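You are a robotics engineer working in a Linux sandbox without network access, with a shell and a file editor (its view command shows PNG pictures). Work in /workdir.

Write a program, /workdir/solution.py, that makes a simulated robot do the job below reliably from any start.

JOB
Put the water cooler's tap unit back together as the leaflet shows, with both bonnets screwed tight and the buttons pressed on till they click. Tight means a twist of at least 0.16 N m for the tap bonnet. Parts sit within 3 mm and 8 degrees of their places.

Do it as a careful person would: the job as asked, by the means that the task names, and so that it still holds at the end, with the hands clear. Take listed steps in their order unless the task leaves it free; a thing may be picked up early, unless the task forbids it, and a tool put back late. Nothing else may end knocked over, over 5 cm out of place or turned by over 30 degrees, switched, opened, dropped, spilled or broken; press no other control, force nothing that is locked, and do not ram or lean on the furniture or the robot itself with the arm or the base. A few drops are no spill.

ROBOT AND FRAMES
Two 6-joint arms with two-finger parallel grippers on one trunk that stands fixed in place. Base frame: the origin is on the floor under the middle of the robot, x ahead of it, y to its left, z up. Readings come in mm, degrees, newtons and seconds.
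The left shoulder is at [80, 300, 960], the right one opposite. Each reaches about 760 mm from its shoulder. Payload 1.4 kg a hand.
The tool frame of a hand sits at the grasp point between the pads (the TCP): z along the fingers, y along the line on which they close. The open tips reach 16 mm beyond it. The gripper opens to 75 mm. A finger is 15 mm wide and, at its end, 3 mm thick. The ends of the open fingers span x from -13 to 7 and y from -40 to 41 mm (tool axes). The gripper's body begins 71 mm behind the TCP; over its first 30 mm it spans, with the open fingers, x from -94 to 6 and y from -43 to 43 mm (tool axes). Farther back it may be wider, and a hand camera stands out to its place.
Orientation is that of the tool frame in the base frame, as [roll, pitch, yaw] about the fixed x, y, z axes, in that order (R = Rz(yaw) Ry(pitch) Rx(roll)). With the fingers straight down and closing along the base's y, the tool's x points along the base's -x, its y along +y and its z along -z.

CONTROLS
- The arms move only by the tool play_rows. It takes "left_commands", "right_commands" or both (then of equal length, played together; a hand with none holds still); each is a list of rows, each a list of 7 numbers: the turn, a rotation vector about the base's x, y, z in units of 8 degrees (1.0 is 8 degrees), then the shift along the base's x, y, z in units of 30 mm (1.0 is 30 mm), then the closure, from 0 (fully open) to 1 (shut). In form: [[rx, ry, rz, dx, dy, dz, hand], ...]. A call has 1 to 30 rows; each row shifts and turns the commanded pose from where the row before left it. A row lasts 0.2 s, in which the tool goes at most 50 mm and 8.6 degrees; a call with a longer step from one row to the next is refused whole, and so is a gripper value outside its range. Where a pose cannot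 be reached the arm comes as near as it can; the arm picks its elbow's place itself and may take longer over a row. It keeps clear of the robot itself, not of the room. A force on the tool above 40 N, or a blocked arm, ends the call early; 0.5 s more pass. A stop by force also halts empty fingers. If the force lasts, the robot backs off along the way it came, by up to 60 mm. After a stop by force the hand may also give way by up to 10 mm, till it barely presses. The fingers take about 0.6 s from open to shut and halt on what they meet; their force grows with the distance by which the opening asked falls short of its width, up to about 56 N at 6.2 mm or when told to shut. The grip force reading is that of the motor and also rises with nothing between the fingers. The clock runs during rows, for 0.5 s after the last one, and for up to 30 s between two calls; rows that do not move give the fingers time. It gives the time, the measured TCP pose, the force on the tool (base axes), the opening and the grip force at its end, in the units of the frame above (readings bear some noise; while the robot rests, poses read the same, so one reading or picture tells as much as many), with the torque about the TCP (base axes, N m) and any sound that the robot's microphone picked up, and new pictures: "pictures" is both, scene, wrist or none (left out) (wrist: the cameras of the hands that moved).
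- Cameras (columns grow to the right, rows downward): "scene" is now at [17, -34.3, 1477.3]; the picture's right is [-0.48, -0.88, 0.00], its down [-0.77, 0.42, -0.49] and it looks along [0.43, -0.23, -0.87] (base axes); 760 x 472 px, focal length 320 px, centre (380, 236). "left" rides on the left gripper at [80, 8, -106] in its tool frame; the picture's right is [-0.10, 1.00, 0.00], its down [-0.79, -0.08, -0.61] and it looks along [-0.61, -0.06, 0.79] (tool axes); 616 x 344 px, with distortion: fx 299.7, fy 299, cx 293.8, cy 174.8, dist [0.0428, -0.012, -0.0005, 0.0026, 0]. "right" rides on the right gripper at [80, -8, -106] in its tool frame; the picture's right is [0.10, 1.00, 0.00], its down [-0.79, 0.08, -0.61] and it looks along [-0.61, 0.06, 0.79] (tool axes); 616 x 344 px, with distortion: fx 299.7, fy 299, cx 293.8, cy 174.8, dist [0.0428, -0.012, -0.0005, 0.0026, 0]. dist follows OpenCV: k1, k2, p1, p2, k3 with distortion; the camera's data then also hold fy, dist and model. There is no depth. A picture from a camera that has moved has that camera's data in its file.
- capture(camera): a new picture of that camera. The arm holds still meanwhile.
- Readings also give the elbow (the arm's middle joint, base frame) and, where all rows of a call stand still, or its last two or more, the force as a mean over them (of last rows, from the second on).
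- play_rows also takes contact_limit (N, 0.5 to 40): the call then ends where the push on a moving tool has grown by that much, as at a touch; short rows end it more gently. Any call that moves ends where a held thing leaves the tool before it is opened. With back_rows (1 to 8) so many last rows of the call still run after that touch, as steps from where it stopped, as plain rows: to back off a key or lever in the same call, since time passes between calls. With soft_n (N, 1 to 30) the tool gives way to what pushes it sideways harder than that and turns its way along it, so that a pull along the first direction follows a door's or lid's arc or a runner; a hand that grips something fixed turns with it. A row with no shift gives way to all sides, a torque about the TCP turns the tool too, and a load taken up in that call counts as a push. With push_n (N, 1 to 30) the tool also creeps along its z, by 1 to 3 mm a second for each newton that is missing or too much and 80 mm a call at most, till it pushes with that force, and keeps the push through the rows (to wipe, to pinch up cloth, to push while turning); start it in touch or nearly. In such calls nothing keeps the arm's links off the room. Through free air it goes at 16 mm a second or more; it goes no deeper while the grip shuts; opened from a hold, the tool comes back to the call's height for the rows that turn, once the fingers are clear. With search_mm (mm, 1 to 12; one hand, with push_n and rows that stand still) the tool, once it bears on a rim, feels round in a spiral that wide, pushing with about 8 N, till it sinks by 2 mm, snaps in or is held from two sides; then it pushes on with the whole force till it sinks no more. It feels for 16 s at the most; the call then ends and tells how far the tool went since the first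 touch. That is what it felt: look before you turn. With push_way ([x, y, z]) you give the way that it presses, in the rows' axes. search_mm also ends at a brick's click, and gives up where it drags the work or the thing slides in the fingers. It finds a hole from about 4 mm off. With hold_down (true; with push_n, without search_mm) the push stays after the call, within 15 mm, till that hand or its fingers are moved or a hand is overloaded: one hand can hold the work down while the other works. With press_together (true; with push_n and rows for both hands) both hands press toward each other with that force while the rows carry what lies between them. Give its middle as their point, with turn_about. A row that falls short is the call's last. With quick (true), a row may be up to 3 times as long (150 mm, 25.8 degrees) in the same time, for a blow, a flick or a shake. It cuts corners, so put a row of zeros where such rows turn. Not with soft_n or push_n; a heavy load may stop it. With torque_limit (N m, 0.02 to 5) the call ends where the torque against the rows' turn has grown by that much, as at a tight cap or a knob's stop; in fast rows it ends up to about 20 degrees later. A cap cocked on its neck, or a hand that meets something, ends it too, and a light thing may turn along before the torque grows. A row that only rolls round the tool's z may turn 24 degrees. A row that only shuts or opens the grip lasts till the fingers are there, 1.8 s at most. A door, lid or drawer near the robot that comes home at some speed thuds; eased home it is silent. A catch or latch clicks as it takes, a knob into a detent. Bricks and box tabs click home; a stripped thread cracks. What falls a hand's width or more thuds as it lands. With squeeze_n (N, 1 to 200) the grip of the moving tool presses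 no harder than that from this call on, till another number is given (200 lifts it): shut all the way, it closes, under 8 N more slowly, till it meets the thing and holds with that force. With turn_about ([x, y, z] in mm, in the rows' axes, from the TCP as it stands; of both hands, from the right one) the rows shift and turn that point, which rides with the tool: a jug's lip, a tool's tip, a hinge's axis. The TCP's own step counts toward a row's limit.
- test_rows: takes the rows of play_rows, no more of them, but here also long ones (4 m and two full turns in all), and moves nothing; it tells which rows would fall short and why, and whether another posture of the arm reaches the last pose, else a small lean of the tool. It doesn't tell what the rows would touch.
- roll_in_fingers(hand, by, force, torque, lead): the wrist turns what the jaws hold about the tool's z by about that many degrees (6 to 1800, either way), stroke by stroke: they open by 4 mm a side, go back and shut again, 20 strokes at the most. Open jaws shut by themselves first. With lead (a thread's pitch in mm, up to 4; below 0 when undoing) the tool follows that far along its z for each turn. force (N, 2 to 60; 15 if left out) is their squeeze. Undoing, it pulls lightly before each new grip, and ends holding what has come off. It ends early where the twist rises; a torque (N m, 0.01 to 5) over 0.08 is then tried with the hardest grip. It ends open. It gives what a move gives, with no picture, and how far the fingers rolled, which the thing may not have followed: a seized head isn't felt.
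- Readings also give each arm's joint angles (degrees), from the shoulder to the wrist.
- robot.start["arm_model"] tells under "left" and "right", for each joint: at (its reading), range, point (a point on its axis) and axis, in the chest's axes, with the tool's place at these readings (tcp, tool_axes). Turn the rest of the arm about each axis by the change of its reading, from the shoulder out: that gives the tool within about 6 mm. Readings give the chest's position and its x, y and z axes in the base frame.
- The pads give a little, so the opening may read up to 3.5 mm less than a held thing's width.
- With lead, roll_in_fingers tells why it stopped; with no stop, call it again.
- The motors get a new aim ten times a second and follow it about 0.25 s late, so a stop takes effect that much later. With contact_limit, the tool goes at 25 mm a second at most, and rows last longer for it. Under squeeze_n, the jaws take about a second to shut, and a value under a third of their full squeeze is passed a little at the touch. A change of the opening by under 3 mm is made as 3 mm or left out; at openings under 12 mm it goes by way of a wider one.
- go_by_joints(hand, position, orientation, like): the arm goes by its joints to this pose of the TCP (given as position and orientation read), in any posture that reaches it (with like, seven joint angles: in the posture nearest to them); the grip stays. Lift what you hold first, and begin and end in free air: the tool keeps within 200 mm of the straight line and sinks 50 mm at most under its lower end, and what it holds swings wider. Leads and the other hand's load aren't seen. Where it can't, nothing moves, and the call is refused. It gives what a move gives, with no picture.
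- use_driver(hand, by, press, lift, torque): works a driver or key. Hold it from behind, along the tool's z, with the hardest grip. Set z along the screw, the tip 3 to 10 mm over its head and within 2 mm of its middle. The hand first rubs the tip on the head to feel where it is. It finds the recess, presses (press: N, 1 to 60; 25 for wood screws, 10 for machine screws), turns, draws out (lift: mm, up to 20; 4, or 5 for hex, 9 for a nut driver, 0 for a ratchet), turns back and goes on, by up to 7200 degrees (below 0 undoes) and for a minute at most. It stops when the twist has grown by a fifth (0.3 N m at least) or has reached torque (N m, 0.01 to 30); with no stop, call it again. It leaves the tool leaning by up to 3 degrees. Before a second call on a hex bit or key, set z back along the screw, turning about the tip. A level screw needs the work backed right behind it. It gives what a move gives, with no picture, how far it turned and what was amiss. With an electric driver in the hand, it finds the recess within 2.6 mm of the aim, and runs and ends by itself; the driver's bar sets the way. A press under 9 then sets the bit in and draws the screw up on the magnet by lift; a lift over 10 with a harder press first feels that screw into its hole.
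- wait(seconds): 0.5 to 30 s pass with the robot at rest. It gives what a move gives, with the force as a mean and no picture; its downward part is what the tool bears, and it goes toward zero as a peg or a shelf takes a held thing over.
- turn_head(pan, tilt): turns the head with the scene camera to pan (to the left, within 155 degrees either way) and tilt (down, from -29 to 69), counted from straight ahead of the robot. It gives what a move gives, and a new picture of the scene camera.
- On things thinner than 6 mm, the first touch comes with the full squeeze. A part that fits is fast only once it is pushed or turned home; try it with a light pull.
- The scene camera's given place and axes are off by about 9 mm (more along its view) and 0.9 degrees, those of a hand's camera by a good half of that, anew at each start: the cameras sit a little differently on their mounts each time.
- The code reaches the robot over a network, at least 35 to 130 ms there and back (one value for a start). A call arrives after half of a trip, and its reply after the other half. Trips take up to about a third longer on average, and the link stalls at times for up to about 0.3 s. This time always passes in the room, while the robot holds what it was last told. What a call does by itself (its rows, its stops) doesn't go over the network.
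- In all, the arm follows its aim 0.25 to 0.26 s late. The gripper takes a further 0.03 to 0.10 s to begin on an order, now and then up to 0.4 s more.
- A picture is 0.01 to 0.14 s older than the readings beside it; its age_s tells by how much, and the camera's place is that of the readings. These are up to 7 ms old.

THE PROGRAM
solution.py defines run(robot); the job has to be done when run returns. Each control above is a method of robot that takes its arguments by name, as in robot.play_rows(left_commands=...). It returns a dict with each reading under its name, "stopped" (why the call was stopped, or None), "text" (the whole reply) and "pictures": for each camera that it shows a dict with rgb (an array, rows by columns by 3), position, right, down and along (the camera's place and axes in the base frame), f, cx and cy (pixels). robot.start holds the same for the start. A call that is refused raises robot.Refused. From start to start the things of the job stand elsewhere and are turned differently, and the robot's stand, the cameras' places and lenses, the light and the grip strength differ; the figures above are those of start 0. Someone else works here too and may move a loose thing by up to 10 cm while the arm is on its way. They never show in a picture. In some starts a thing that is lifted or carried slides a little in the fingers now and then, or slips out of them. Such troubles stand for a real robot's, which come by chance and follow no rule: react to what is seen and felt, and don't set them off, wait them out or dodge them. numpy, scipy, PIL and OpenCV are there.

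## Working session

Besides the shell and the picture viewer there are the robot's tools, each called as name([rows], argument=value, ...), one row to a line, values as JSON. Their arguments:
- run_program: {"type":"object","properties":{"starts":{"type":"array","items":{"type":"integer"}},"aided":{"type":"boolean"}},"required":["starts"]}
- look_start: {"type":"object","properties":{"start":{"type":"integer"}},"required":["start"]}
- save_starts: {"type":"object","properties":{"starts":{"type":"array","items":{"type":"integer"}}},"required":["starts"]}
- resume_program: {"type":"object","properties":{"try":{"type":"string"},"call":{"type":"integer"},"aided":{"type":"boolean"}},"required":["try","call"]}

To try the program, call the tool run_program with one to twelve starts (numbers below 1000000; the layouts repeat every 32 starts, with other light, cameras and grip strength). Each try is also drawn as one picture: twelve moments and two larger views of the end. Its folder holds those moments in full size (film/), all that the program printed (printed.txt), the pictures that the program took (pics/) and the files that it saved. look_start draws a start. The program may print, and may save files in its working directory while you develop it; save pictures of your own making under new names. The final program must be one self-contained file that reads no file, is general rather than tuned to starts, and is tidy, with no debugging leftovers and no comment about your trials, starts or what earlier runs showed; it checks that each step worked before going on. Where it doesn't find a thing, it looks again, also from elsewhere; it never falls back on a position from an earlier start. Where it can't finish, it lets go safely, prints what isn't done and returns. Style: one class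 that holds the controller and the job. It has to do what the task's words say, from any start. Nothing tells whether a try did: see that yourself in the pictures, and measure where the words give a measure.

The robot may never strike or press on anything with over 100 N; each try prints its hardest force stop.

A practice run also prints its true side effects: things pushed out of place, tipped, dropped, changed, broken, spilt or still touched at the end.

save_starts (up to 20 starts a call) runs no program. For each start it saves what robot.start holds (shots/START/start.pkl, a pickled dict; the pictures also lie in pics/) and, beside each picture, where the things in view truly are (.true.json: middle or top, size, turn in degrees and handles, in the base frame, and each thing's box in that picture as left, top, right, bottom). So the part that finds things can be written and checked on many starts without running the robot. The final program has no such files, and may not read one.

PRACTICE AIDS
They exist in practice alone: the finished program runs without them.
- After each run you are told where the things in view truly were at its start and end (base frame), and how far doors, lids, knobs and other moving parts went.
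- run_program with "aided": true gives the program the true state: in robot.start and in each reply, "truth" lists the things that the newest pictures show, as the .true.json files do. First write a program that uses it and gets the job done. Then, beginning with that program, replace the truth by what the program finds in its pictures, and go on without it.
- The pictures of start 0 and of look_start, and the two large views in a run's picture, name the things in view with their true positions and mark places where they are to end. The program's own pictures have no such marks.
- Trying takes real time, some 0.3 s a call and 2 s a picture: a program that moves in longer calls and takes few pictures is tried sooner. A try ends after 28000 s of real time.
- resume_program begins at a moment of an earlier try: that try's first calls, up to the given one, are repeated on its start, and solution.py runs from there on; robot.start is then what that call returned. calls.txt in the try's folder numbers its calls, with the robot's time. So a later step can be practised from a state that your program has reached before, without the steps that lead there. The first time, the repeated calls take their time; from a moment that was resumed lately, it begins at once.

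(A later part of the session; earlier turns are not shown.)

```bash
cd /workdir && sed -n 331,620p src/f_job.py; cat dev/x_dev.py
```

```text
    @staticmethod
    def choose_corner(move):
        """Lets a long part lead with its front corner at the hand's end."""
        along = carry(move.target @ move.grasp.hold, PAD)[1]
        move.end = np.sign(along) if abs(along) > 10 else move.hand.side
        sole = move.part.model.corners[move.part.model.corners[:, 2] < 1].max(0)
        move.toe = sole * [-1, move.end, 0] * np.sign(move.target[1, 1])

    @staticmethod
    def aim(move, back, inward, roll, yaw):
        """Aims the leading point back and inward of its place, with the other end raised and swung back (degrees)."""
        toe = carry(move.target, move.toe)
        move.aside = shift(*toe + [back, -move.end * inward, 0]) @ turn(move.end * np.array([-roll, 0, yaw]) * DEG) @ shift(*-toe)

    def slot_in(self, move):
        """Sinks a long part by one corner, slides that to the end wall and then lets the other end down."""
        back, _, floor = ENTRIES[move.part.kind]
        self.lower(move, floor, 1)
        for roll in (3, -0.3):
            self.aim(move, back, -2.8, roll, 0.5)
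            goal = self.goal(move, max(self.height(move) - 1.5, floor - 1))
            self.nudge(move.hand, goal, self.foot(move), self.allowance(move, 1), learn=0)
            self.settle(move.hand, goal, self.foot(move), (0.5, 2, 0.6, 1.2, 1.6, 1.6), 2, learn=0)

    def tuck(self, move):
        """Draws a tilted tray part forward till its low edge is at the rim, so that it falls in squarely."""
        allowed = (0.6, 2, 0.3, 0.5, 1.2, 1.2) if move.end else (2, 2, 8, 0.5, 0.5, 1)
        if move.end:
            self.watch(move)
        for pull in (1, 2):
            self.aim(move, -pull * TUCKS[move.part.kind], -1.6, -0.2, 0)
            height = max(self.height(move) - 1, ENTRIES[move.part.kind][2] + 0.5)
            self.settle(move.hand, self.goal(move, height), self.foot(move), allowed, 2, learn=0)
            self.watch(move)
            if self.low_edge(move)[:, 0].max() < 0.7:
                break

    def low_edge(self, move):
        """For each end of a held part, how far its lowest front point is behind and above its place."""
        corners = move.part.model.corners[move.part.model.corners[:, 2] < 3]
        home = self.destination(move) @ inverse(move.aside @ move.target) @ seat(move.part.kind, move.side)
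        placed = carry(inverse(home) @ self.where(move.part), corners)
        left = placed[:, 1] > placed[:, 1].mean()
        return np.array([placed[left].min(0), placed[~left].min(0)])[:, ::2] - corners.min(0)[::2]

    def is_home(self, move):
        """Whether a held part has clicked, or has sunk into its seat at both ends."""
        if move.part.kind == 'button':
            return 'snap' in self.sounds
        behind, above = self.low_edge(move).T
        return above.max() < HOME[move.part.kind] and -4 < behind.min() <= behind.max() < (1.2 if move.part.kind in TUCKS else 4)

    def mate(self, move):
        """Brings a held part home, trying again where it stays on a rim."""
        hand, part, depth = move.hand, move.part, SEATS[move.part.kind][1]
        if part.model.radius > 50:
            self.choose_corner(move)
        self.aim(move, *ENTRIES.get(part.kind, (0, 0))[:2], 3, 0.5)
        self.park(self.other(hand))
        self.carry_on(move, any(self.travel(hand, self.goal(move, depth + rise)) for rise in (22, 14, 7)))
        self.study(part, [hand])
        self.carry_on(move, self.glide(hand, self.goal(move, depth + 6)))
        self.post_observer(move)
        self.setbacks.append(self.goal(move, 0))
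        start, entry = self.local(self.unit), move.aside
        for _ in range(4):
            move.aside, self.sounds = entry, ''
            self.align(move, depth + 3)
            if part.kind == 'bonnet':
                self.lower(move, 22, 1)
                self.align(move, 20)
            if move.end:
                self.slot_in(move)
            elif self.insert(move):
                for force in PRESSES.get(part.kind, ()):
                    if 'snap' not in self.sounds:
                        self.press(hand, force, self.foot(move))
            self.let_up(hand)
            self.loosen(self.unit, (0, 0, 0.2), (0.3, 0.3, 0))
            self.doubt[hand.states[6:12], hand.states[6:12]] += BACKLASH ** 2
            if move.guide:
                self.loosen(move.guide, (0, 0, 0.1), (0.3, 0.3, 0))
            self.carry_on(move, True)
            self.tuck(move) if part.kind in TUCKS else self.watch(move)
            if self.is_home(move):
                return
            self.carry_on(move, self.glide(hand, shift(z=depth + 5 - self.height(move)) @ self.where(hand), learn=0))
            self.insist(self.unit_shift(start) < 10, f'the {part.name} drags the unit')
        self.insist(False, f'the {part.name} did not go home')

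    def misplacement(self, part, side):
        """How far a part is from its seat: sideways and upward in mm, and its tilt in degrees."""
        off = inverse(self.where(self.unit) @ seat(part.kind, side)) @ self.where(part)
        middle = carry(off, part.model.middle) - part.model.middle
        return np.array([np.hypot(*middle[:2]), middle[2], np.arccos(min(off[2, 2], 1)) / DEG])

    def leave_seated(self, move):
        """Lets go of a part on its seat and checks that it sits."""
        part, frame = move.part, self.where(self.unit) @ seat(move.part.kind, move.side)
        big = part.model.radius > 50
        self.release(move, frame, self.unit, (2, 1.5, 0.5) if big else (3, 3, 0), (0.8, 0.8, 1.5))
        seen = self.watch(move)
        if not seen:
            self.observe(move.hand, frame[:3, 3] + 15 * Z, lambda ray: 1 - abs(ray[2] + 0.6))
            part.known = self.study(part, [move.hand])
        self.insist(part.known, f'the {part.name} fell off its seat')
        self.insist((self.misplacement(part, move.side) < SITS[part.kind]).all(), f'the {part.name} sits askew')
        if part.kind == 'pan':
            found = inverse(frame) @ self.where(part)
            level = shift(*found[:2, 3].clip(-1.5, 1.5)) @ turn(Z * wrap(2 * azimuth(found[:3, 0])) / 2)
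            self.put(part, self.unit, frame @ level, (0, 0, 0.3), (0.6, 0.6, 0.1))

    # ------------------------------------------------------------ screwing

    def twist(self, hand, part, angle, step, force, limit):
        """Turns the gripped bonnet clockwise, pressing it down. Gives the angle reached and whether it jammed."""
        axis, start = shift(*self.where(part)[:3, 3]), self.where(hand)
        path = [backward(self.base(hand), axis @ turn(-Z * turned) @ inverse(axis) @ start)
                for turned in np.linspace(0, angle, int(np.ceil(angle / DEG / step - 0.01)) + 1)]
        self.insist(not np.isnan(path).any(), 'the turn is out of reach')
        self.press(hand, force, PAD)
        bends = np.array([self.bend(hand, joints, force, PAD) for joints in path[1:]])
        done = self.follow(hand, path[1:], learn=0, lead=bends, torque_limit=limit)
        self.let_up(hand)
        return -rotation_vector(self.where(hand) @ inverse(start))[2], not done

    def start_thread(self, move):
        """Gives the bonnet its first turn as far as there is room, then lets go."""
        hand, part = move.hand, move.part
        self.park(self.other(hand))
        axis, obstacles, angle = shift(*self.where(part)[:3, 3]), self.obstacles(hand), 0
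        while angle < 60 * DEG and self.rate_pose(hand, axis @ turn(-Z * (angle + 10 * DEG)) @ inverse(axis) @ self.where(hand),
                                                  STROKE_OPENING, obstacles):
            angle += 10 * DEG
        if angle:
            self.twist(hand, part, angle, 2, 5, 0.2)
        self.release(move, self.where(self.unit) @ shift(z=7) @ seat('bonnet', move.side), self.unit, (1, 1, 0), (0.4, 0.4, 2))

    def screw(self, part, side):
        """Turns a bonnet down stroke by stroke, till a fresh grip can't turn it any farther."""
        hand, grasp, first, last = self.plan_strokes(part)

        def tool(spin):
            return shift(*self.where(part)[:3, 3]) @ turn(Z * spin) @ grasp.hold

        self.approach(hand, part, inverse(self.where(part)) @ tool(first), STROKE_OPENING)
        jammed, total = False, 0
        while total < 5.5 * 2 * np.pi:
            self.shut(hand, part, grasp)
            yaw = azimuth(self.local(self.unit)[:3, 0])
            if jammed:
                turned, tight = self.twist(hand, part, 12 * DEG, 0.6, 8, 0.28)
            else:
                turned, tight = self.twist(hand, part, first - last, 3, 6, 0.18)
            total += max(turned, 20 * DEG)
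            self.set_opening(hand, STROKE_OPENING)
            self.loosen(self.unit, (0, 0, 1.5 if jammed or tight else 0.3), (0.4, 0.4, 0), carry(self.local(self.unit), self.local(part)[:3, 3]))
            self.loosen(part, 0, (0, 0, 0.5))
            if jammed or tight:
                self.study(part, [hand])
            dragged = yaw - azimuth(self.local(self.unit)[:3, 0]) > 2 * DEG
            if (jammed and tight or dragged) and self.misplacement(part, side)[1] < 1.5:
                self.insist(self.glide(hand, self.backed_off(self.where(hand), 50)), 'the hand did not get clear')
                return
            jammed = tight and not jammed
            now = azimuth((self.where(hand) @ inverse(grasp.hold))[:3, 0])
            back = [backward(self.base(hand), tool(spin)) for spin in np.linspace(now, first, int(abs(first - now) / DEG / 6) + 2)[1:]]
            self.insist(not np.isnan(back).any() and self.follow(hand, back), 'the way round the bonnet is blocked')
            self.study(part, [hand])
            self.settle(hand, tool(first), PAD, (1.5, 1.5, 5, 0.8, 0.8, 1.5), 3)
        self.insist(False, 'the bonnet does not get tight')

    # ------------------------------------------------------------ the job

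    def get_clear(self, hand):
        """Draws a hand that is close to something back along the line that gains the most room."""
        points, obstacles, here = self.hand_points(hand.opening, hand.held), self.obstacles(hand), self.where(hand)
        now, options = self.clearance(hand, self.true_joints(hand), points, obstacles), []
        goals = [self.backed_off(here, 45), shift(z=30) @ here, shift(*-40 * here[:3, 2]) @ here, shift(-40) @ here]
        for merit, goal in zip((3, 6 if hand.held else 0, 0, -3), goals):
            path = self.line(hand, goal)
            if not np.isnan(path).any():
                room = [self.clearance(hand, joints, points, obstacles, 20) for joints in path]
                options.append((merit + np.mean(room) + 5 * min(min(room) - now, 0), goal))
        merit, goal = max(options, key=lambda option: option[0], default=(now, here))
        if now < 15 and merit > now + 1:
            self.glide(hand, goal, learn=0)

    def recover(self):
        """After trouble: gets both hands clear, and lays down what is still held if there is a place for it."""
        for hand in self.hands:
            if hand.held and not self.grips(hand, hand.move.grasp.width):
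                if hand.opening > 1.5:
                    self.let_go(hand)
                self.put(hand.move.part, self.mat, self.where(hand.move.part), 0, 0)
                hand.move.part.known, hand.held = False, None
            self.get_clear(hand)
        for hand in self.hands:
            if hand.held:
                self.park(self.other(hand))
                stop = self.plan_stop(hand)
                if stop:
                    self.lay_down(stop)

    def let_go(self, hand):
        """Last resort for a held part: straight down till it rests on something."""
        drop = carry(self.where(hand.held), hand.held.model.corners)[:, 2].min() - TABLE
        self.glide(hand, shift(z=-drop) @ self.where(hand), learn=0, contact_limit=6)
        self.release(hand.move, self.where(hand.held), self.mat, 0, 0)

    def fetch(self, name, side):
        """Takes a part for a step. Gives the carry that it is on, or None where it had to be dragged free first."""
        parts = [part for part in self.parts if part.name == name and not any(part is other for other in self.placed.values())]
        for part in parts:
            if not part.known:
                self.hunt(part)
        parts = [part for part in parts if part.parent is self.unit and part.known] or [part for part in parts if part.known]
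        self.insist(parts, f'the {name} is not to be seen')
        for hand in self.hands:
            self.park(hand)
        move = self.plan(parts, side)
        if move.pull is not None:
            self.drag(move)
            return None
        self.take(move)
        return move

    def advance(self, name, side):
        """Makes one carry of a step. Returns whether the step is then done."""
        self.recover()
        if not self.surveyed:
            self.survey()
        if (name, side) not in self.placed:
            move = next((hand.move for hand in self.hands if hand.held), None) or self.fetch(name, side)
            if move and move.side is None:
                self.lay_down(move)
            if not move or move.side is None:
                return False
            move.guide = self.placed.get((GUIDES.get(move.part.kind), side))
            self.mate(move)
            self.start_thread(move) if name == 'bonnet' else self.leave_seated(move)
            self.placed[name, side] = move.part
        if name == 'bonnet':
            self.screw(self.placed[name, side], side)
        return True

    def attempt(self, action, *arguments):
        """Gives what the action gives, or None where it runs into trouble."""
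        try:
            return action(*arguments)
        except (RuntimeError, self.robot.Refused) as trouble:
            print(f'Trouble: {trouble}')
            return None

    def install(self, name, side):
        self.setbacks.clear()
        return any(self.attempt(self.advance, name, side) for _ in range(14))

    def __init__(self, robot):
        self.robot, self.placed, self.surveyed, self.leeway, self.setbacks = robot, {}, False, 0, []
        self.set_up_beliefs(robot.start)
        self.set_up_motion(robot.start)

    def run(self):
        self.assemble(STEPS)

    def assemble(self, steps):
        for number, (name, side) in enumerate(steps):
            if not self.install(name, side):
                print('Not done:', ', '.join(name for name, _ in steps[number:]))
                break
        else:
            print('The tap unit is assembled.')
        self.attempt(self.recover)
        for hand in self.hands:
            if hand.held:
                self.attempt(self.let_go, hand)
            self.attempt(self.park, hand)
import pickle,time,os,sys,traceback,glob
np.set_printoptions(precision=1,suppress=True,linewidth=220,legacy='1.25')
NAMES={'drip pan':'pan','drip float':'float','drip grille':'grille','tap seal':'seal','tap plunger':'plunger','tap spring':'spring','tap bonnet':'bonnet','blue tap button':'blue','grey tap button':'grey','cooler tap unit':'unit'}
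KEEP=False; LOG=[None]; DEPTH=[0]; SIX=np.array([57.3,57.3,57.3,1,1,1])
def log(*a):
    if LOG[0] is None: LOG[0]=open('dev.txt','w')
    print(' '*DEPTH[0],*a,file=LOG[0],flush=True)
class Wrap:
    def __init__(s,robot,n=0): s.r=robot; s.start=robot.start; s.Refused=robot.Refused; s.n=n; s.truth=list(robot.start.get('truth',[])); s.log=[]; s.last=robot.start; s.seen={}
    def __getattr__(s,k):
        f=getattr(s.r,k)
        def g(**a):
            try: r=f(**a)
            except s.Refused as e: log('REFUSED',k,e); raise
            s.n+=1
            if r.get('truth') and r.get('pictures'):
                s.truth=r['truth']
            if 'time_s' in r: s.last=r
            s.log.append((s.n,k,a,{q:v for q,v in r.items() if q not in('pictures','arm_model')}))
            odd=[l for l in r.get('text','').split('\n') if l and not l.startswith(('left','right','time_s','chest','head pan','taken','truth','stops so far'))]
            if odd and k not in('capture','turn_head'): log('!#%d'%s.n,' | '.join(odd)[:200])
            return r
        return g
def truth_frame(t):
    k=NAMES[t['name']]; c=np.array(t['centre'],float); yaw=t.get('yaw',0)*DEG
    if k=='unit': return shift(*c[:2],740)@turn(Z*(yaw+np.pi/2))@shift(-16.5)
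    if k=='bonnet' and abs(t.get('tilt',0))>45: return shift(*c)@turn(Z*yaw)@turn(-Y*np.pi/2)@shift(z=-23)
    return shift(c[0],c[1],t['foot_top_z'][0])@turn(Z*(yaw+np.pi/2)*(k in('pan','grille')))
class Dev(TapUnitJob):
    shots=None; note=''
    def open_view(s,name,picture):
        v=super().open_view(name,picture); v.fits=[]; v.n=s.robot.n; v.note=s.note
        if s.shots is None: s.shots=[]
        s.flush(); s.shots.append(v)
        if KEEP: pickle.dump(dict(name=name,picture=picture,job=s.freeze(),truth=s.robot.truth,note=s.note),open('v%04d.pkl'%v.n,'wb'))
        return v
    def flush(s,keep=1):
        if not keep: pickle.dump(s.robot.log,open('log.pkl','wb'))
        while s.shots and len(s.shots)>keep:
            v=s.shots.pop(0); g=235/max(60,np.percentile(v.rgb[::4,::4],99))
            im=cv2.resize(cv2.convertScaleAbs(v.rgb,alpha=float(g)),None,fx=2,fy=2,interpolation=cv2.INTER_CUBIC)
            for pixels,normals,offsets,left,strength,ok in {f[-1][:4]:f for f in sorted(v.fits,key=lambda f:float(f[-1].split(':')[1]))}.values():
                for u,l,st in zip((((pixels+normals*(offsets-left)[:,None]+.5)*2-.5)*8).astype(int).tolist(),left,strength):
                    cv2.circle(im,u,7,(0,255,0) if abs(l)<.8 and st>1.6 else (255,0,255) if st>1.6 else (255,160,0),-1,cv2.LINE_AA,3)
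            if v.camera.name!='scene': im=np.ascontiguousarray(im[::-1,::-1])
            cv2.putText(im,'%d %s %s %s'%(v.n,v.camera.name,v.note,' '.join(f[-1] for f in v.fits))[:110],(6,24),0,.7,(255,255,0),2)
            cv2.imwrite('o%04d.jpg'%v.n,im[...,::-1],[1,85])
    def report_fit(s,views,group,traces,owners,pixels,normals,offsets,left,strength,support):
        for view in views:
            k=np.array([t[0] is view for t in traces])[owners]
            if k.any(): view.fits.append((pixels[k],normals[k],offsets[k],left[k],strength[k],'%s:%.2f'%(group[0].name[:4],min(.99,np.mean((abs(left[k])<.8)&(strength[k]>1.6))))))
    def freeze(s):
        return pickle.dumps({k:v for k,v in vars(s).items() if k not in('robot','shots','reply')})
    def checkpoint(s,tag):
        open('ck_%s.pkl'%tag,'wb').write(pickle.dumps((s.robot.n,s.freeze()))); log('CHECKPOINT',tag,'call',s.robot.n,'t',s.robot.last.get('time_s'),'cpu %.0f'%time.process_time())
    def sd(s,thing,rel=None,at=(0,0,0)):
        J=s.twists(thing)-s.twists(rel); p=carry(s.where(thing),at); J=np.vstack([J[:3]/DEG,J[3:]-skew(p)@J[:3]]); return np.sqrt(np.diag(J@s.doubt@J.T).clip(0))
    def true_of(s,p):
        c=carry(s.where(p),p.model.middle); T=[t for t in s.robot.truth if NAMES.get(t['name'])==p.name.split()[0]]
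        if not T: return ''
        t=min(T,key=lambda t:np.linalg.norm(t['centre']-c)); U=[t for t in s.robot.truth if t['name']=='cooler tap unit']; u=(s.where(s.unit)-truth_frame(U[0]))[:3,3] if U and np.linalg.norm((c-s.where(s.unit)[:3,3])[:2])<80 else 0
        return 'd%s t%s'%(c-t['centre']-u,t.get('tilt'))
    def state_of(s,p):
        F=inverse(s.where(s.unit))@s.where(p); return '%s@%s %s ax%s y%.1f %s'%(p.name,p.parent.name,F[:3,3],F[:2,2]/DEG,azimuth(F[:3,0])/DEG,s.true_of(p))
    def study(s,part,hands,guide=None):
        r=super().study(part,hands,guide); V=s.shots[-len(hands):]
        log('#%d'%V[-1].n,' '.join(v.camera.name[0].upper()+' '+' '.join(f[-1][:2]+f[-1][-2:] for f in v.fits if f[-1][:4]!='fing') for v in V),'' if r else 'UNSEEN',s.state_of(part)); return r
    def force(s,h): r=s.reply; return 'F%s T%s op %.1f'%(np.array(r[h.name+'_force']),np.array2string(np.array(r[h.name+'_torque']),precision=2),h.opening)
    def settle(s,hand,goal,about=(0,0,0),allowed=(1,1,1.5,.7,.7,1),tries=8,**o):
        n=s.robot.n; DEPTH[0]+=100; r=super().settle(hand,goal,about,allowed,tries,**o); DEPTH[0]-=100
        if s.robot.n>n: log('settle',s.robot.n-n,s.miss(hand,goal,about)*SIX,'' if r else 'FAIL')
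        return r
    def nudge(s,hand,goal,about,allowed,**o):
        r=super().nudge(hand,goal,about,allowed,**o)
        if DEPTH[0]<100: log('nudge #%d'%s.robot.n,s.miss(hand,goal,about)*SIX,'h %.1f'%s.height(hand.move) if hand.held else '',s.force(hand))
        return r
    def press(s,hand,force,point,**o):
        r=super().press(hand,force,point,**o)
        if hand.held: log('press',force,'h %.1f'%s.height(hand.move),s.force(hand),s.sounds)
        return r
    def twist(s,hand,part,angle,step,force,limit):
        n=len(s.robot.log); r=super().twist(hand,part,angle,step,force,limit); q=s.robot.log[-2][3]; U=s.local(s.unit)
        log('twist #%d %.0f of %.0f'%(s.robot.n,r[0]/DEG,angle/DEG),r[1],q[hand.name+'_force'],q[hand.name+'_torque'],'unit',U[:2,3],'%.1f'%(azimuth(U[:3,0])/DEG)); return r
    def travel(s,hand,frame):
        t=time.process_time(); r=super().travel(hand,frame)
        if not r or time.process_time()-t>3: log('travel',hand.name,r,frame[:3,3],'%.0fs'%(time.process_time()-t))
        return r
    def locate(s,views,part,rests):
        r=super().locate(views,part,rests); log('locate',len(views),part.name,[(round(m,1),carry(f,part.model.middle).round().tolist()) for m,f in r]); return r
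    def plan(s,parts,side):
        t=time.process_time(); m=super().plan(parts,side)
        if m.pull is not None: log('PLAN drag',m.part.name,m.hand.name,m.pull,'rating %.1f'%m.rating,(s.where(m.part)@m.hold)[:3,2],m.tip,'%.0fs'%(time.process_time()-t)); return m
        T=m.target
        log('PLAN',m.part.name,m.side,m.hand.name,'grasp',m.number,'lean',m.grasp.lean,'rating %.1f'%m.rating,'to',T[:3,3],T[:3,2],'%.0fs'%(time.process_time()-t)); return m
    def plan_strokes(s,part):
        r=super().plan_strokes(part); log('STROKES',r[0].name,r[1].lean,r[2]/DEG,r[3]/DEG); return r
    def insist(s,c,trouble):
        if not c: log('TROUBLE #%d'%s.robot.n,trouble)
        super().insist(c,trouble)
    def install(s,name,side):
        s.note=name; s.checkpoint('%s%d'%(name.split()[0],side)); r=super().install(name,side); log('INSTALLED' if r else 'FAILED',name,side); return r
def traced(name):
    base=getattr(TapUnitJob,name)
    def f(s,*a,**k):
        log('>',name,'#%d'%s.robot.n); DEPTH[0]+=1
        try: return base(s,*a,**k)
        finally: DEPTH[0]-=1
    setattr(Dev,name,f)
def _home(s,move):
    part=move.part; r=TapUnitJob.is_home(s,move); c=s.low_edge(move).T
    log('HOME' if r else 'NOTHOME',part.kind,'behind',c[0],'above',c[1],s.state_of(move.guide) if move.guide else ''); return r
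Dev.is_home=_home
def _confirm(s,view,part,frame,rests):
    r=TapUnitJob.confirm(s,view,part,frame,rests); log('confirm',r,sorted([f[-1][-4:] for f in view.fits if f[-1][:4]==part.name[:4]])[::-1][:6],s.state_of(part)); return r
Dev.confirm=_confirm
for _n in ('drag','slot_in','feel','tuck','take','mate','lay_down','leave_seated','start_thread','screw','hunt','calibrate'): traced(_n)
def remodel(j):
    for t in j.things:
        if t.name=='body': t.model=STALK if t.model.corners[:,0].max()>50 else PALM
        elif t.name=='unit': t.model=UNIT
        elif hasattr(t,'kind'): t.model=SHAPES[t.kind]
def thaw(robot,run,tag):
    n,b=pickle.loads(open(glob.glob('/workdir/runs/%s/ck_%s.pkl'%(run,tag))[0],'rb').read()); j=Dev.__new__(Dev); j.robot=Wrap(robot,n); vars(j).update(pickle.loads(b))
    j.reply=robot.start; remodel(j)
    return j
def replay(run,n):
    d=pickle.load(open(glob.glob('/workdir/runs/%s/v%04d.pkl'%(run,n))[0],'rb')); j=Dev.__new__(Dev); vars(j).update(pickle.loads(d['job']))
    remodel(j); cam=j.hands[HANDS.index(d['name'])].camera if d['name']!='scene' else j.eye
    pic=d['picture']; v=SimpleNamespace(camera=cam,rgb=pic['rgb'],given=lens_of(pic),image=edge_image(pic['rgb']),maps={},fits=[])
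    return j,v,d
def guarded(j,f):
    try: f()
    except Exception: traceback.print_exc(file=sys.stdout); log(traceback.format_exc())
    j.flush(0); print('calls',j.robot.n,'cpu %.0f'%time.process_time())
```

```bash
cd /workdir && cat dev/selfgrip.py dev/trays.py dev/layouts.py dev/lib.py dev/ed.py dev/lg.sh dev/sm.sh dev/smoke.py dev/x_e1.py dev/x_e3.py dev/x_run.py; ls runs | tail -20
```

```text
"""widest width of the part between the fingers for each grasp"""
import sys
sys.path.insert(0,'/workdir/dev'); from lib import *
exec(job_source())
F=skin(FINGERS[0].pieces,1.5)
for kind in ('float','seal','plunger','spring','bonnet','button'):
    S=skin(SHAPES[kind].pieces,1); out=[]
    for g in GRASPS[kind]:
        P=carry(inverse(g.hold),S); P[:,1]=np.abs(P[:,1])
        from scipy.spatial import cKDTree
        res=[]
        for slop in (0.8,3):
            near=cKDTree(F[:,[0,2]]).query_ball_point(P[:,[0,2]],slop)
            res.append(2*max([p[1]-F[n,1].min() for p,n in zip(P,near) if n],default=0))
        out.append('%d:%.0f/%.0f'%(g.lean,*res))
    print(kind,GRASPS[kind][0].width,*out)
"""tray grasps over layouts: trays.py list [seed]"""
import sys
sys.path.insert(0,'/workdir/dev'); from layouts import *
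def body(j,hand,tool,opening,part):
    P=j.hand_points(opening); q=backward(j.base(hand),tool); O=j.obstacles(hand,[part]); tips=P[:,3]==0
    return j.clearance(hand,q,P[tips],O,20),j.clearance(hand,q,P[~tips],O,30),q/DEG
for n in map(int,sys.argv[1].split(',')):
    j=layout(n,n+int(sys.argv[2]) if len(sys.argv)>2 else None); out=[]
    for name in ('pan','float','grille'):
        p=[p for p in j.parts if p.name==name][0]; tag=''
        if not p.known: out.append(name+' absent'); continue
        for k in range(4):
            try: m=TapUnitJob.plan(j,[p],0)
            except RuntimeError: m=None; break
            if m.pull is not None: tag+='G'; j.put(p,j.mat,shift(*m.pull)@j.where(p),0,0); p.drags+=1; continue
            if m.side is not None: break
            tag+='D'; j.put(p,j.mat,j.where(j.mat)@m.target,0,0)
        if m:
            T=m.target@m.grasp.hold; t,b,q=body(j,m.hand,j.where(j.unit)@T,m.grasp.width+6,p)
            out.append('%s%s %s r%.0f at%s z%s t%.0f body %.1f q3 %.0f q5 %.0f |'%(name[:2],tag+'L'*bool(j.leeway),m.hand.name[0],m.rating,carry(T,PAD)[:2].round().astype(int).tolist(),(T[:2,2]*10).round().astype(int).tolist(),np.arccos(m.target[2,2])/DEG,b,q[2],q[4]))
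        elif not m: out.append(name+' NONE')
        j.put(p,j.unit,j.where(j.unit)@seat(name,0),0,0)
    print(n,j.where(j.mat)[:2,3].round().astype(int).tolist(),*out,flush=True)
"""offline planning over all layouts: layouts.py [list]"""
import sys,re
sys.path.insert(0,'/workdir/dev'); from lib import *
exec(job_source())
def log(*a): pass
def layout(n,seed=None):
    st=pickle.load(open('/workdir/shots/%d/start.pkl'%n,'rb'))
    class R: start=st; Refused=Exception
    j=Dev(Wrap(R))
    blk=open('/workdir/all_starts.txt').read().split('== ')[n+1].split('\n')[1:]; T=[]
    for l in blk:
        if '[' not in l: continue
        name=l[:l.index('[')].strip(); v=[float(x) for x in re.findall(r'-?\d+\.?\d*',l[l.index('['):])]
        if name in NAMES: T.append(dict(name=name,centre=v[:3],yaw=v[6],tilt=v[7],foot_top_z=v[8:10]))
    U=[t for t in T if t['name']=='cooler tap unit']; g=[t for t in T if t['name']=='drip grille']
    O=truth_frame(U[0]) if U else shift(g[0]['centre'][0]+158.5,g[0]['centre'][1]+105,740)
    j.put(j.mat,None,O,0,0); j.put(j.unit,j.mat,O,0,0)
    for t in T:
        k=NAMES[t['name']]
        if k=='unit': continue
        p=[p for p in j.parts if p.name.split()[0]==k and not p.known][0]; j.put(p,j.mat,truth_frame(t),0,0)
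    for h in j.hands:
        if seed is not None:
            e=np.random.default_rng(seed*7+h.side+1).normal(size=6)*JOINT_ERROR; f=forward(h.shoulder,TRUED_POSTURE)
            j.state[h.states[:6]]=e; j.state[h.states[12:]]=-joint_twists(f,f[-1,:3,3])[3:]@e
        j.note_posture(h,forward(h.shoulder,np.array([40*h.side,3,88,72,0,0])*DEG)[-1],75)
    return j
def simulate(j,show=True):
    out=[]
    for name,side in STEPS:
        parts=[p for p in j.parts if p.name==name and p.known and p.parent is j.mat]
        if not parts: out.append(name[:4]+':absent'); continue
        tag=''
        for k in range(4):
            try: m=TapUnitJob.plan(j,parts,side)
            except RuntimeError: out.append('%s:NONE%s'%(name[:4],[j.local(p)[:2,3].round().tolist() for p in parts])); m=None; break
            if j.leeway: tag+='L'
            if m.rating<12: tag+='(%.0f)'%m.rating
            if m.pull is not None:
                tag+='G%s'%m.pull[:2].round().tolist(); j.put(m.part,j.mat,shift(*m.pull)@j.where(m.part),0,0); m.part.drags+=1; continue
            if m.side is not None: break
            tag+='D'; j.put(m.part,j.mat,j.where(j.mat)@m.target,0,0)
        if tag: out.append(name[:4]+':'+tag)
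        j.put(m.part if m else parts[0],j.unit,j.where(j.unit)@seat(parts[0].kind,side),0,0)
        if name=='bonnet' and m:
            try: r=TapUnitJob.plan_strokes(j,m.part); (r[2]-r[3])/DEG<59 and out.append('stroke%.0f'%((r[2]-r[3])/DEG))
            except RuntimeError: out.append('stroke:NONE')
    return out
if __name__=='__main__':
    for n in map(int,sys.argv[1].split(',')):
        t=time.process_time(); j=layout(n,n+int(sys.argv[2]) if len(sys.argv)>2 else None); print(n,j.where(j.mat)[:2,3].round(),*simulate(j),'%.0fs'%(time.process_time()-t),flush=True)
import sys,pickle,time
sys.path.insert(0,'/workdir/dev')
from mont import load,mont,bright
import numpy as np
np.set_printoptions(precision=2,suppress=True,linewidth=220)
def source(*names): return ''.join(open('/workdir/src/'+n+'.py').read() for n in names)
def overlay(view,fits,sc=2,flip=True):
    import cv2
    im=cv2.resize(bright(view.rgb),None,fx=sc,fy=sc,interpolation=cv2.INTER_CUBIC)
    for pixels,normals,offsets,left,strength in fits:
        for p,n,o,l,s in zip(pixels,normals,offsets,left,strength):
            c=(0,255,0) if abs(l)<.8 and s>1.6 else (255,0,255) if s>1.6 else (255,160,0)
            u=((p+n*(o-l)+.5)*sc-.5); cv2.circle(im,tuple((u*8).astype(int).tolist()),8 if sc<3 else 12,c,-1,cv2.LINE_AA,3)
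    return np.ascontiguousarray(im[::-1,::-1]) if flip and view.camera.name!='scene' else im
def plot(Y,w=1500,h=300,labels=None,lim=None,grid=0.5):
    import cv2
    Y=np.array(Y,float); im=np.full((h,w,3),255,np.uint8); lo,hi=lim or (np.nanmin(Y),np.nanmax(Y))
    fy=lambda v:int(h-14-(v-lo)/(hi-lo+1e-9)*(h-24)); fx=lambda i:int(40+i*(w-50)/max(1,len(Y)-1))
    for g in np.arange(np.ceil(lo/grid)*grid,hi,grid): cv2.line(im,(40,fy(g)),(w,fy(g)),(210,210,210),1); cv2.putText(im,f'{g:.1f}',(2,fy(g)+4),0,.4,(0,0,0),1)
    C=[(255,0,0),(0,160,0),(0,0,255),(230,160,0),(200,0,200),(0,190,190),(0,0,0)]
    for k in range(Y.shape[1]):
        P=np.array([(fx(i),fy(v)) for i,v in enumerate(Y[:,k])]); cv2.polylines(im,[P],False,C[k%7],1,cv2.LINE_AA)
        for p in P: cv2.circle(im,tuple(p.tolist()),2,C[k%7],-1)
    for i,l in enumerate(labels or []): cv2.putText(im,l,(fx(i)-3,h-2),0,.4,(0,0,0),1)
    return im
def job_source(*extra):
    import os
    return source(*[n for n in ['a_geom','b_models','c_see','d_move','e_find','e_plan','f_job'] if os.path.exists(f'/workdir/src/{n}.py')])+'\n'+''.join(open('/workdir/dev/'+e+'.py').read() for e in ('x_dev',)+extra)
def sub(f,a,b,n=1):
    p='/workdir/'+(f if '/' in f else 'src/'+f)+'.py'; s=open(p).read()
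    assert s.count(a)>=1,('NOT FOUND',f,a[:70]); assert n==0 or s.count(a)==n,('COUNT',s.count(a),f,a[:70])
    open(p,'w').write(s.replace(a,b))
def method(f,name,text):
    """replace whole method (or insert before method `name` if text defines another one too)"""
    import re
    p='/workdir/'+(f if '/' in f else 'src/'+f)+'.py'; s=open(p).read()
    m=re.search(r'(    @staticmethod\n)?    def %s\(.*?(?=\n\n    def |\n\n    @|\n\n    # ---|\Z)'%name,s,re.S); assert m,name
    open(p,'w').write(s[:m.start()]+text.strip('\n')+('\n' if m.end()==len(s) else '')+s[m.end():])
#!/bin/bash
# lg.sh RUN FROM TO : log lines between call numbers
awk -v a=$2 -v b=$3 '{ if (match($0,/#[0-9]+/)) n=substr($0,RSTART+1,RLENGTH-1)+0; if (n>=a && n<=b) print }' /workdir/runs/$1/dev.txt | sed -E 's/ +/ /g; s/\[ /[/g; s/ \]/]/g; s/ T\[[^]]*\]//; s/ op [0-9.]+//; s/(pan|float|grille|seal|plunger|spring|bonnet|button)@/@/' | cut -c1-${4:-150}
#!/bin/bash
# sm.sh RUN : summary
for d in /workdir/runs/$1*; do echo == $(basename $d) $(tail -1 $d/printed.txt); grep -E "${2:-TROUB|!#|travel|REFUS|NOTHOME|FAILED|Error}" $d/dev.txt | sed -E 's/CHECKPOINT/CK/; s/ +/ /g; s/ d\[.*//; s/rating //; s/ (pan|plunger)@unit.*//' | cut -c1-110; done
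import sys,resource
sys.path.insert(0,'/workdir/dev'); from lib import *
exec(job_source())
def log(*a): print(*a)
run=sys.argv[1]; N=[int(f[-8:-4]) for f in sorted(glob.glob('/workdir/runs/%s/v*.pkl'%run))][5:14]; V=[]
for n in N:
    j,v,d=replay(run,n); j.fit([v],[j.unit,j.mat],.5); V.append(j.chart(v))
for p in j.parts:
    f=j.locate(V,p,RESTS[p.kind][:1])
    if f: j.lay(p,f[0][1],3,1.5)
print(resource.getrusage(0).ru_maxrss/1e3,'MB',time.process_time())
KEEP=False
def run(robot):
    j=Dev(Wrap(robot)); guarded(j,lambda: j.assemble(STEPS[:3]))
KEEP=True
def run(robot):
    j=thaw(robot,'029_start36','blue')
    def go():
        for name in ('blue button','grey button'):
            p=[p for p in j.parts if p.name==name][0]
            for k in range(2):
                try:
                    j.recover()
                    if not p.known: j.hunt(p)
                    for h in j.hands: j.park(h)
                    j.leeway=3
                    m=j.plan_drag(p) if k==0 else None
                    if m: log('DRAG',m.pull,m.rating,(j.where(p)@m.hold)[:3,2]); j.drag(m)
                except RuntimeError as e: print(e)
    guarded(j,go)
KEEP=True
def run(robot):
    j=Dev(Wrap(robot)); guarded(j,j.run)
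027_start58
028_start32
028_start34
028_start36
028_start39
029_start32
029_start34
029_start36
029_start39
030_start36
031_start64
031_start66
031_start68
031_start71
031_start74
032_start68
032_start69
032_start71
032_start74
032_start77
```

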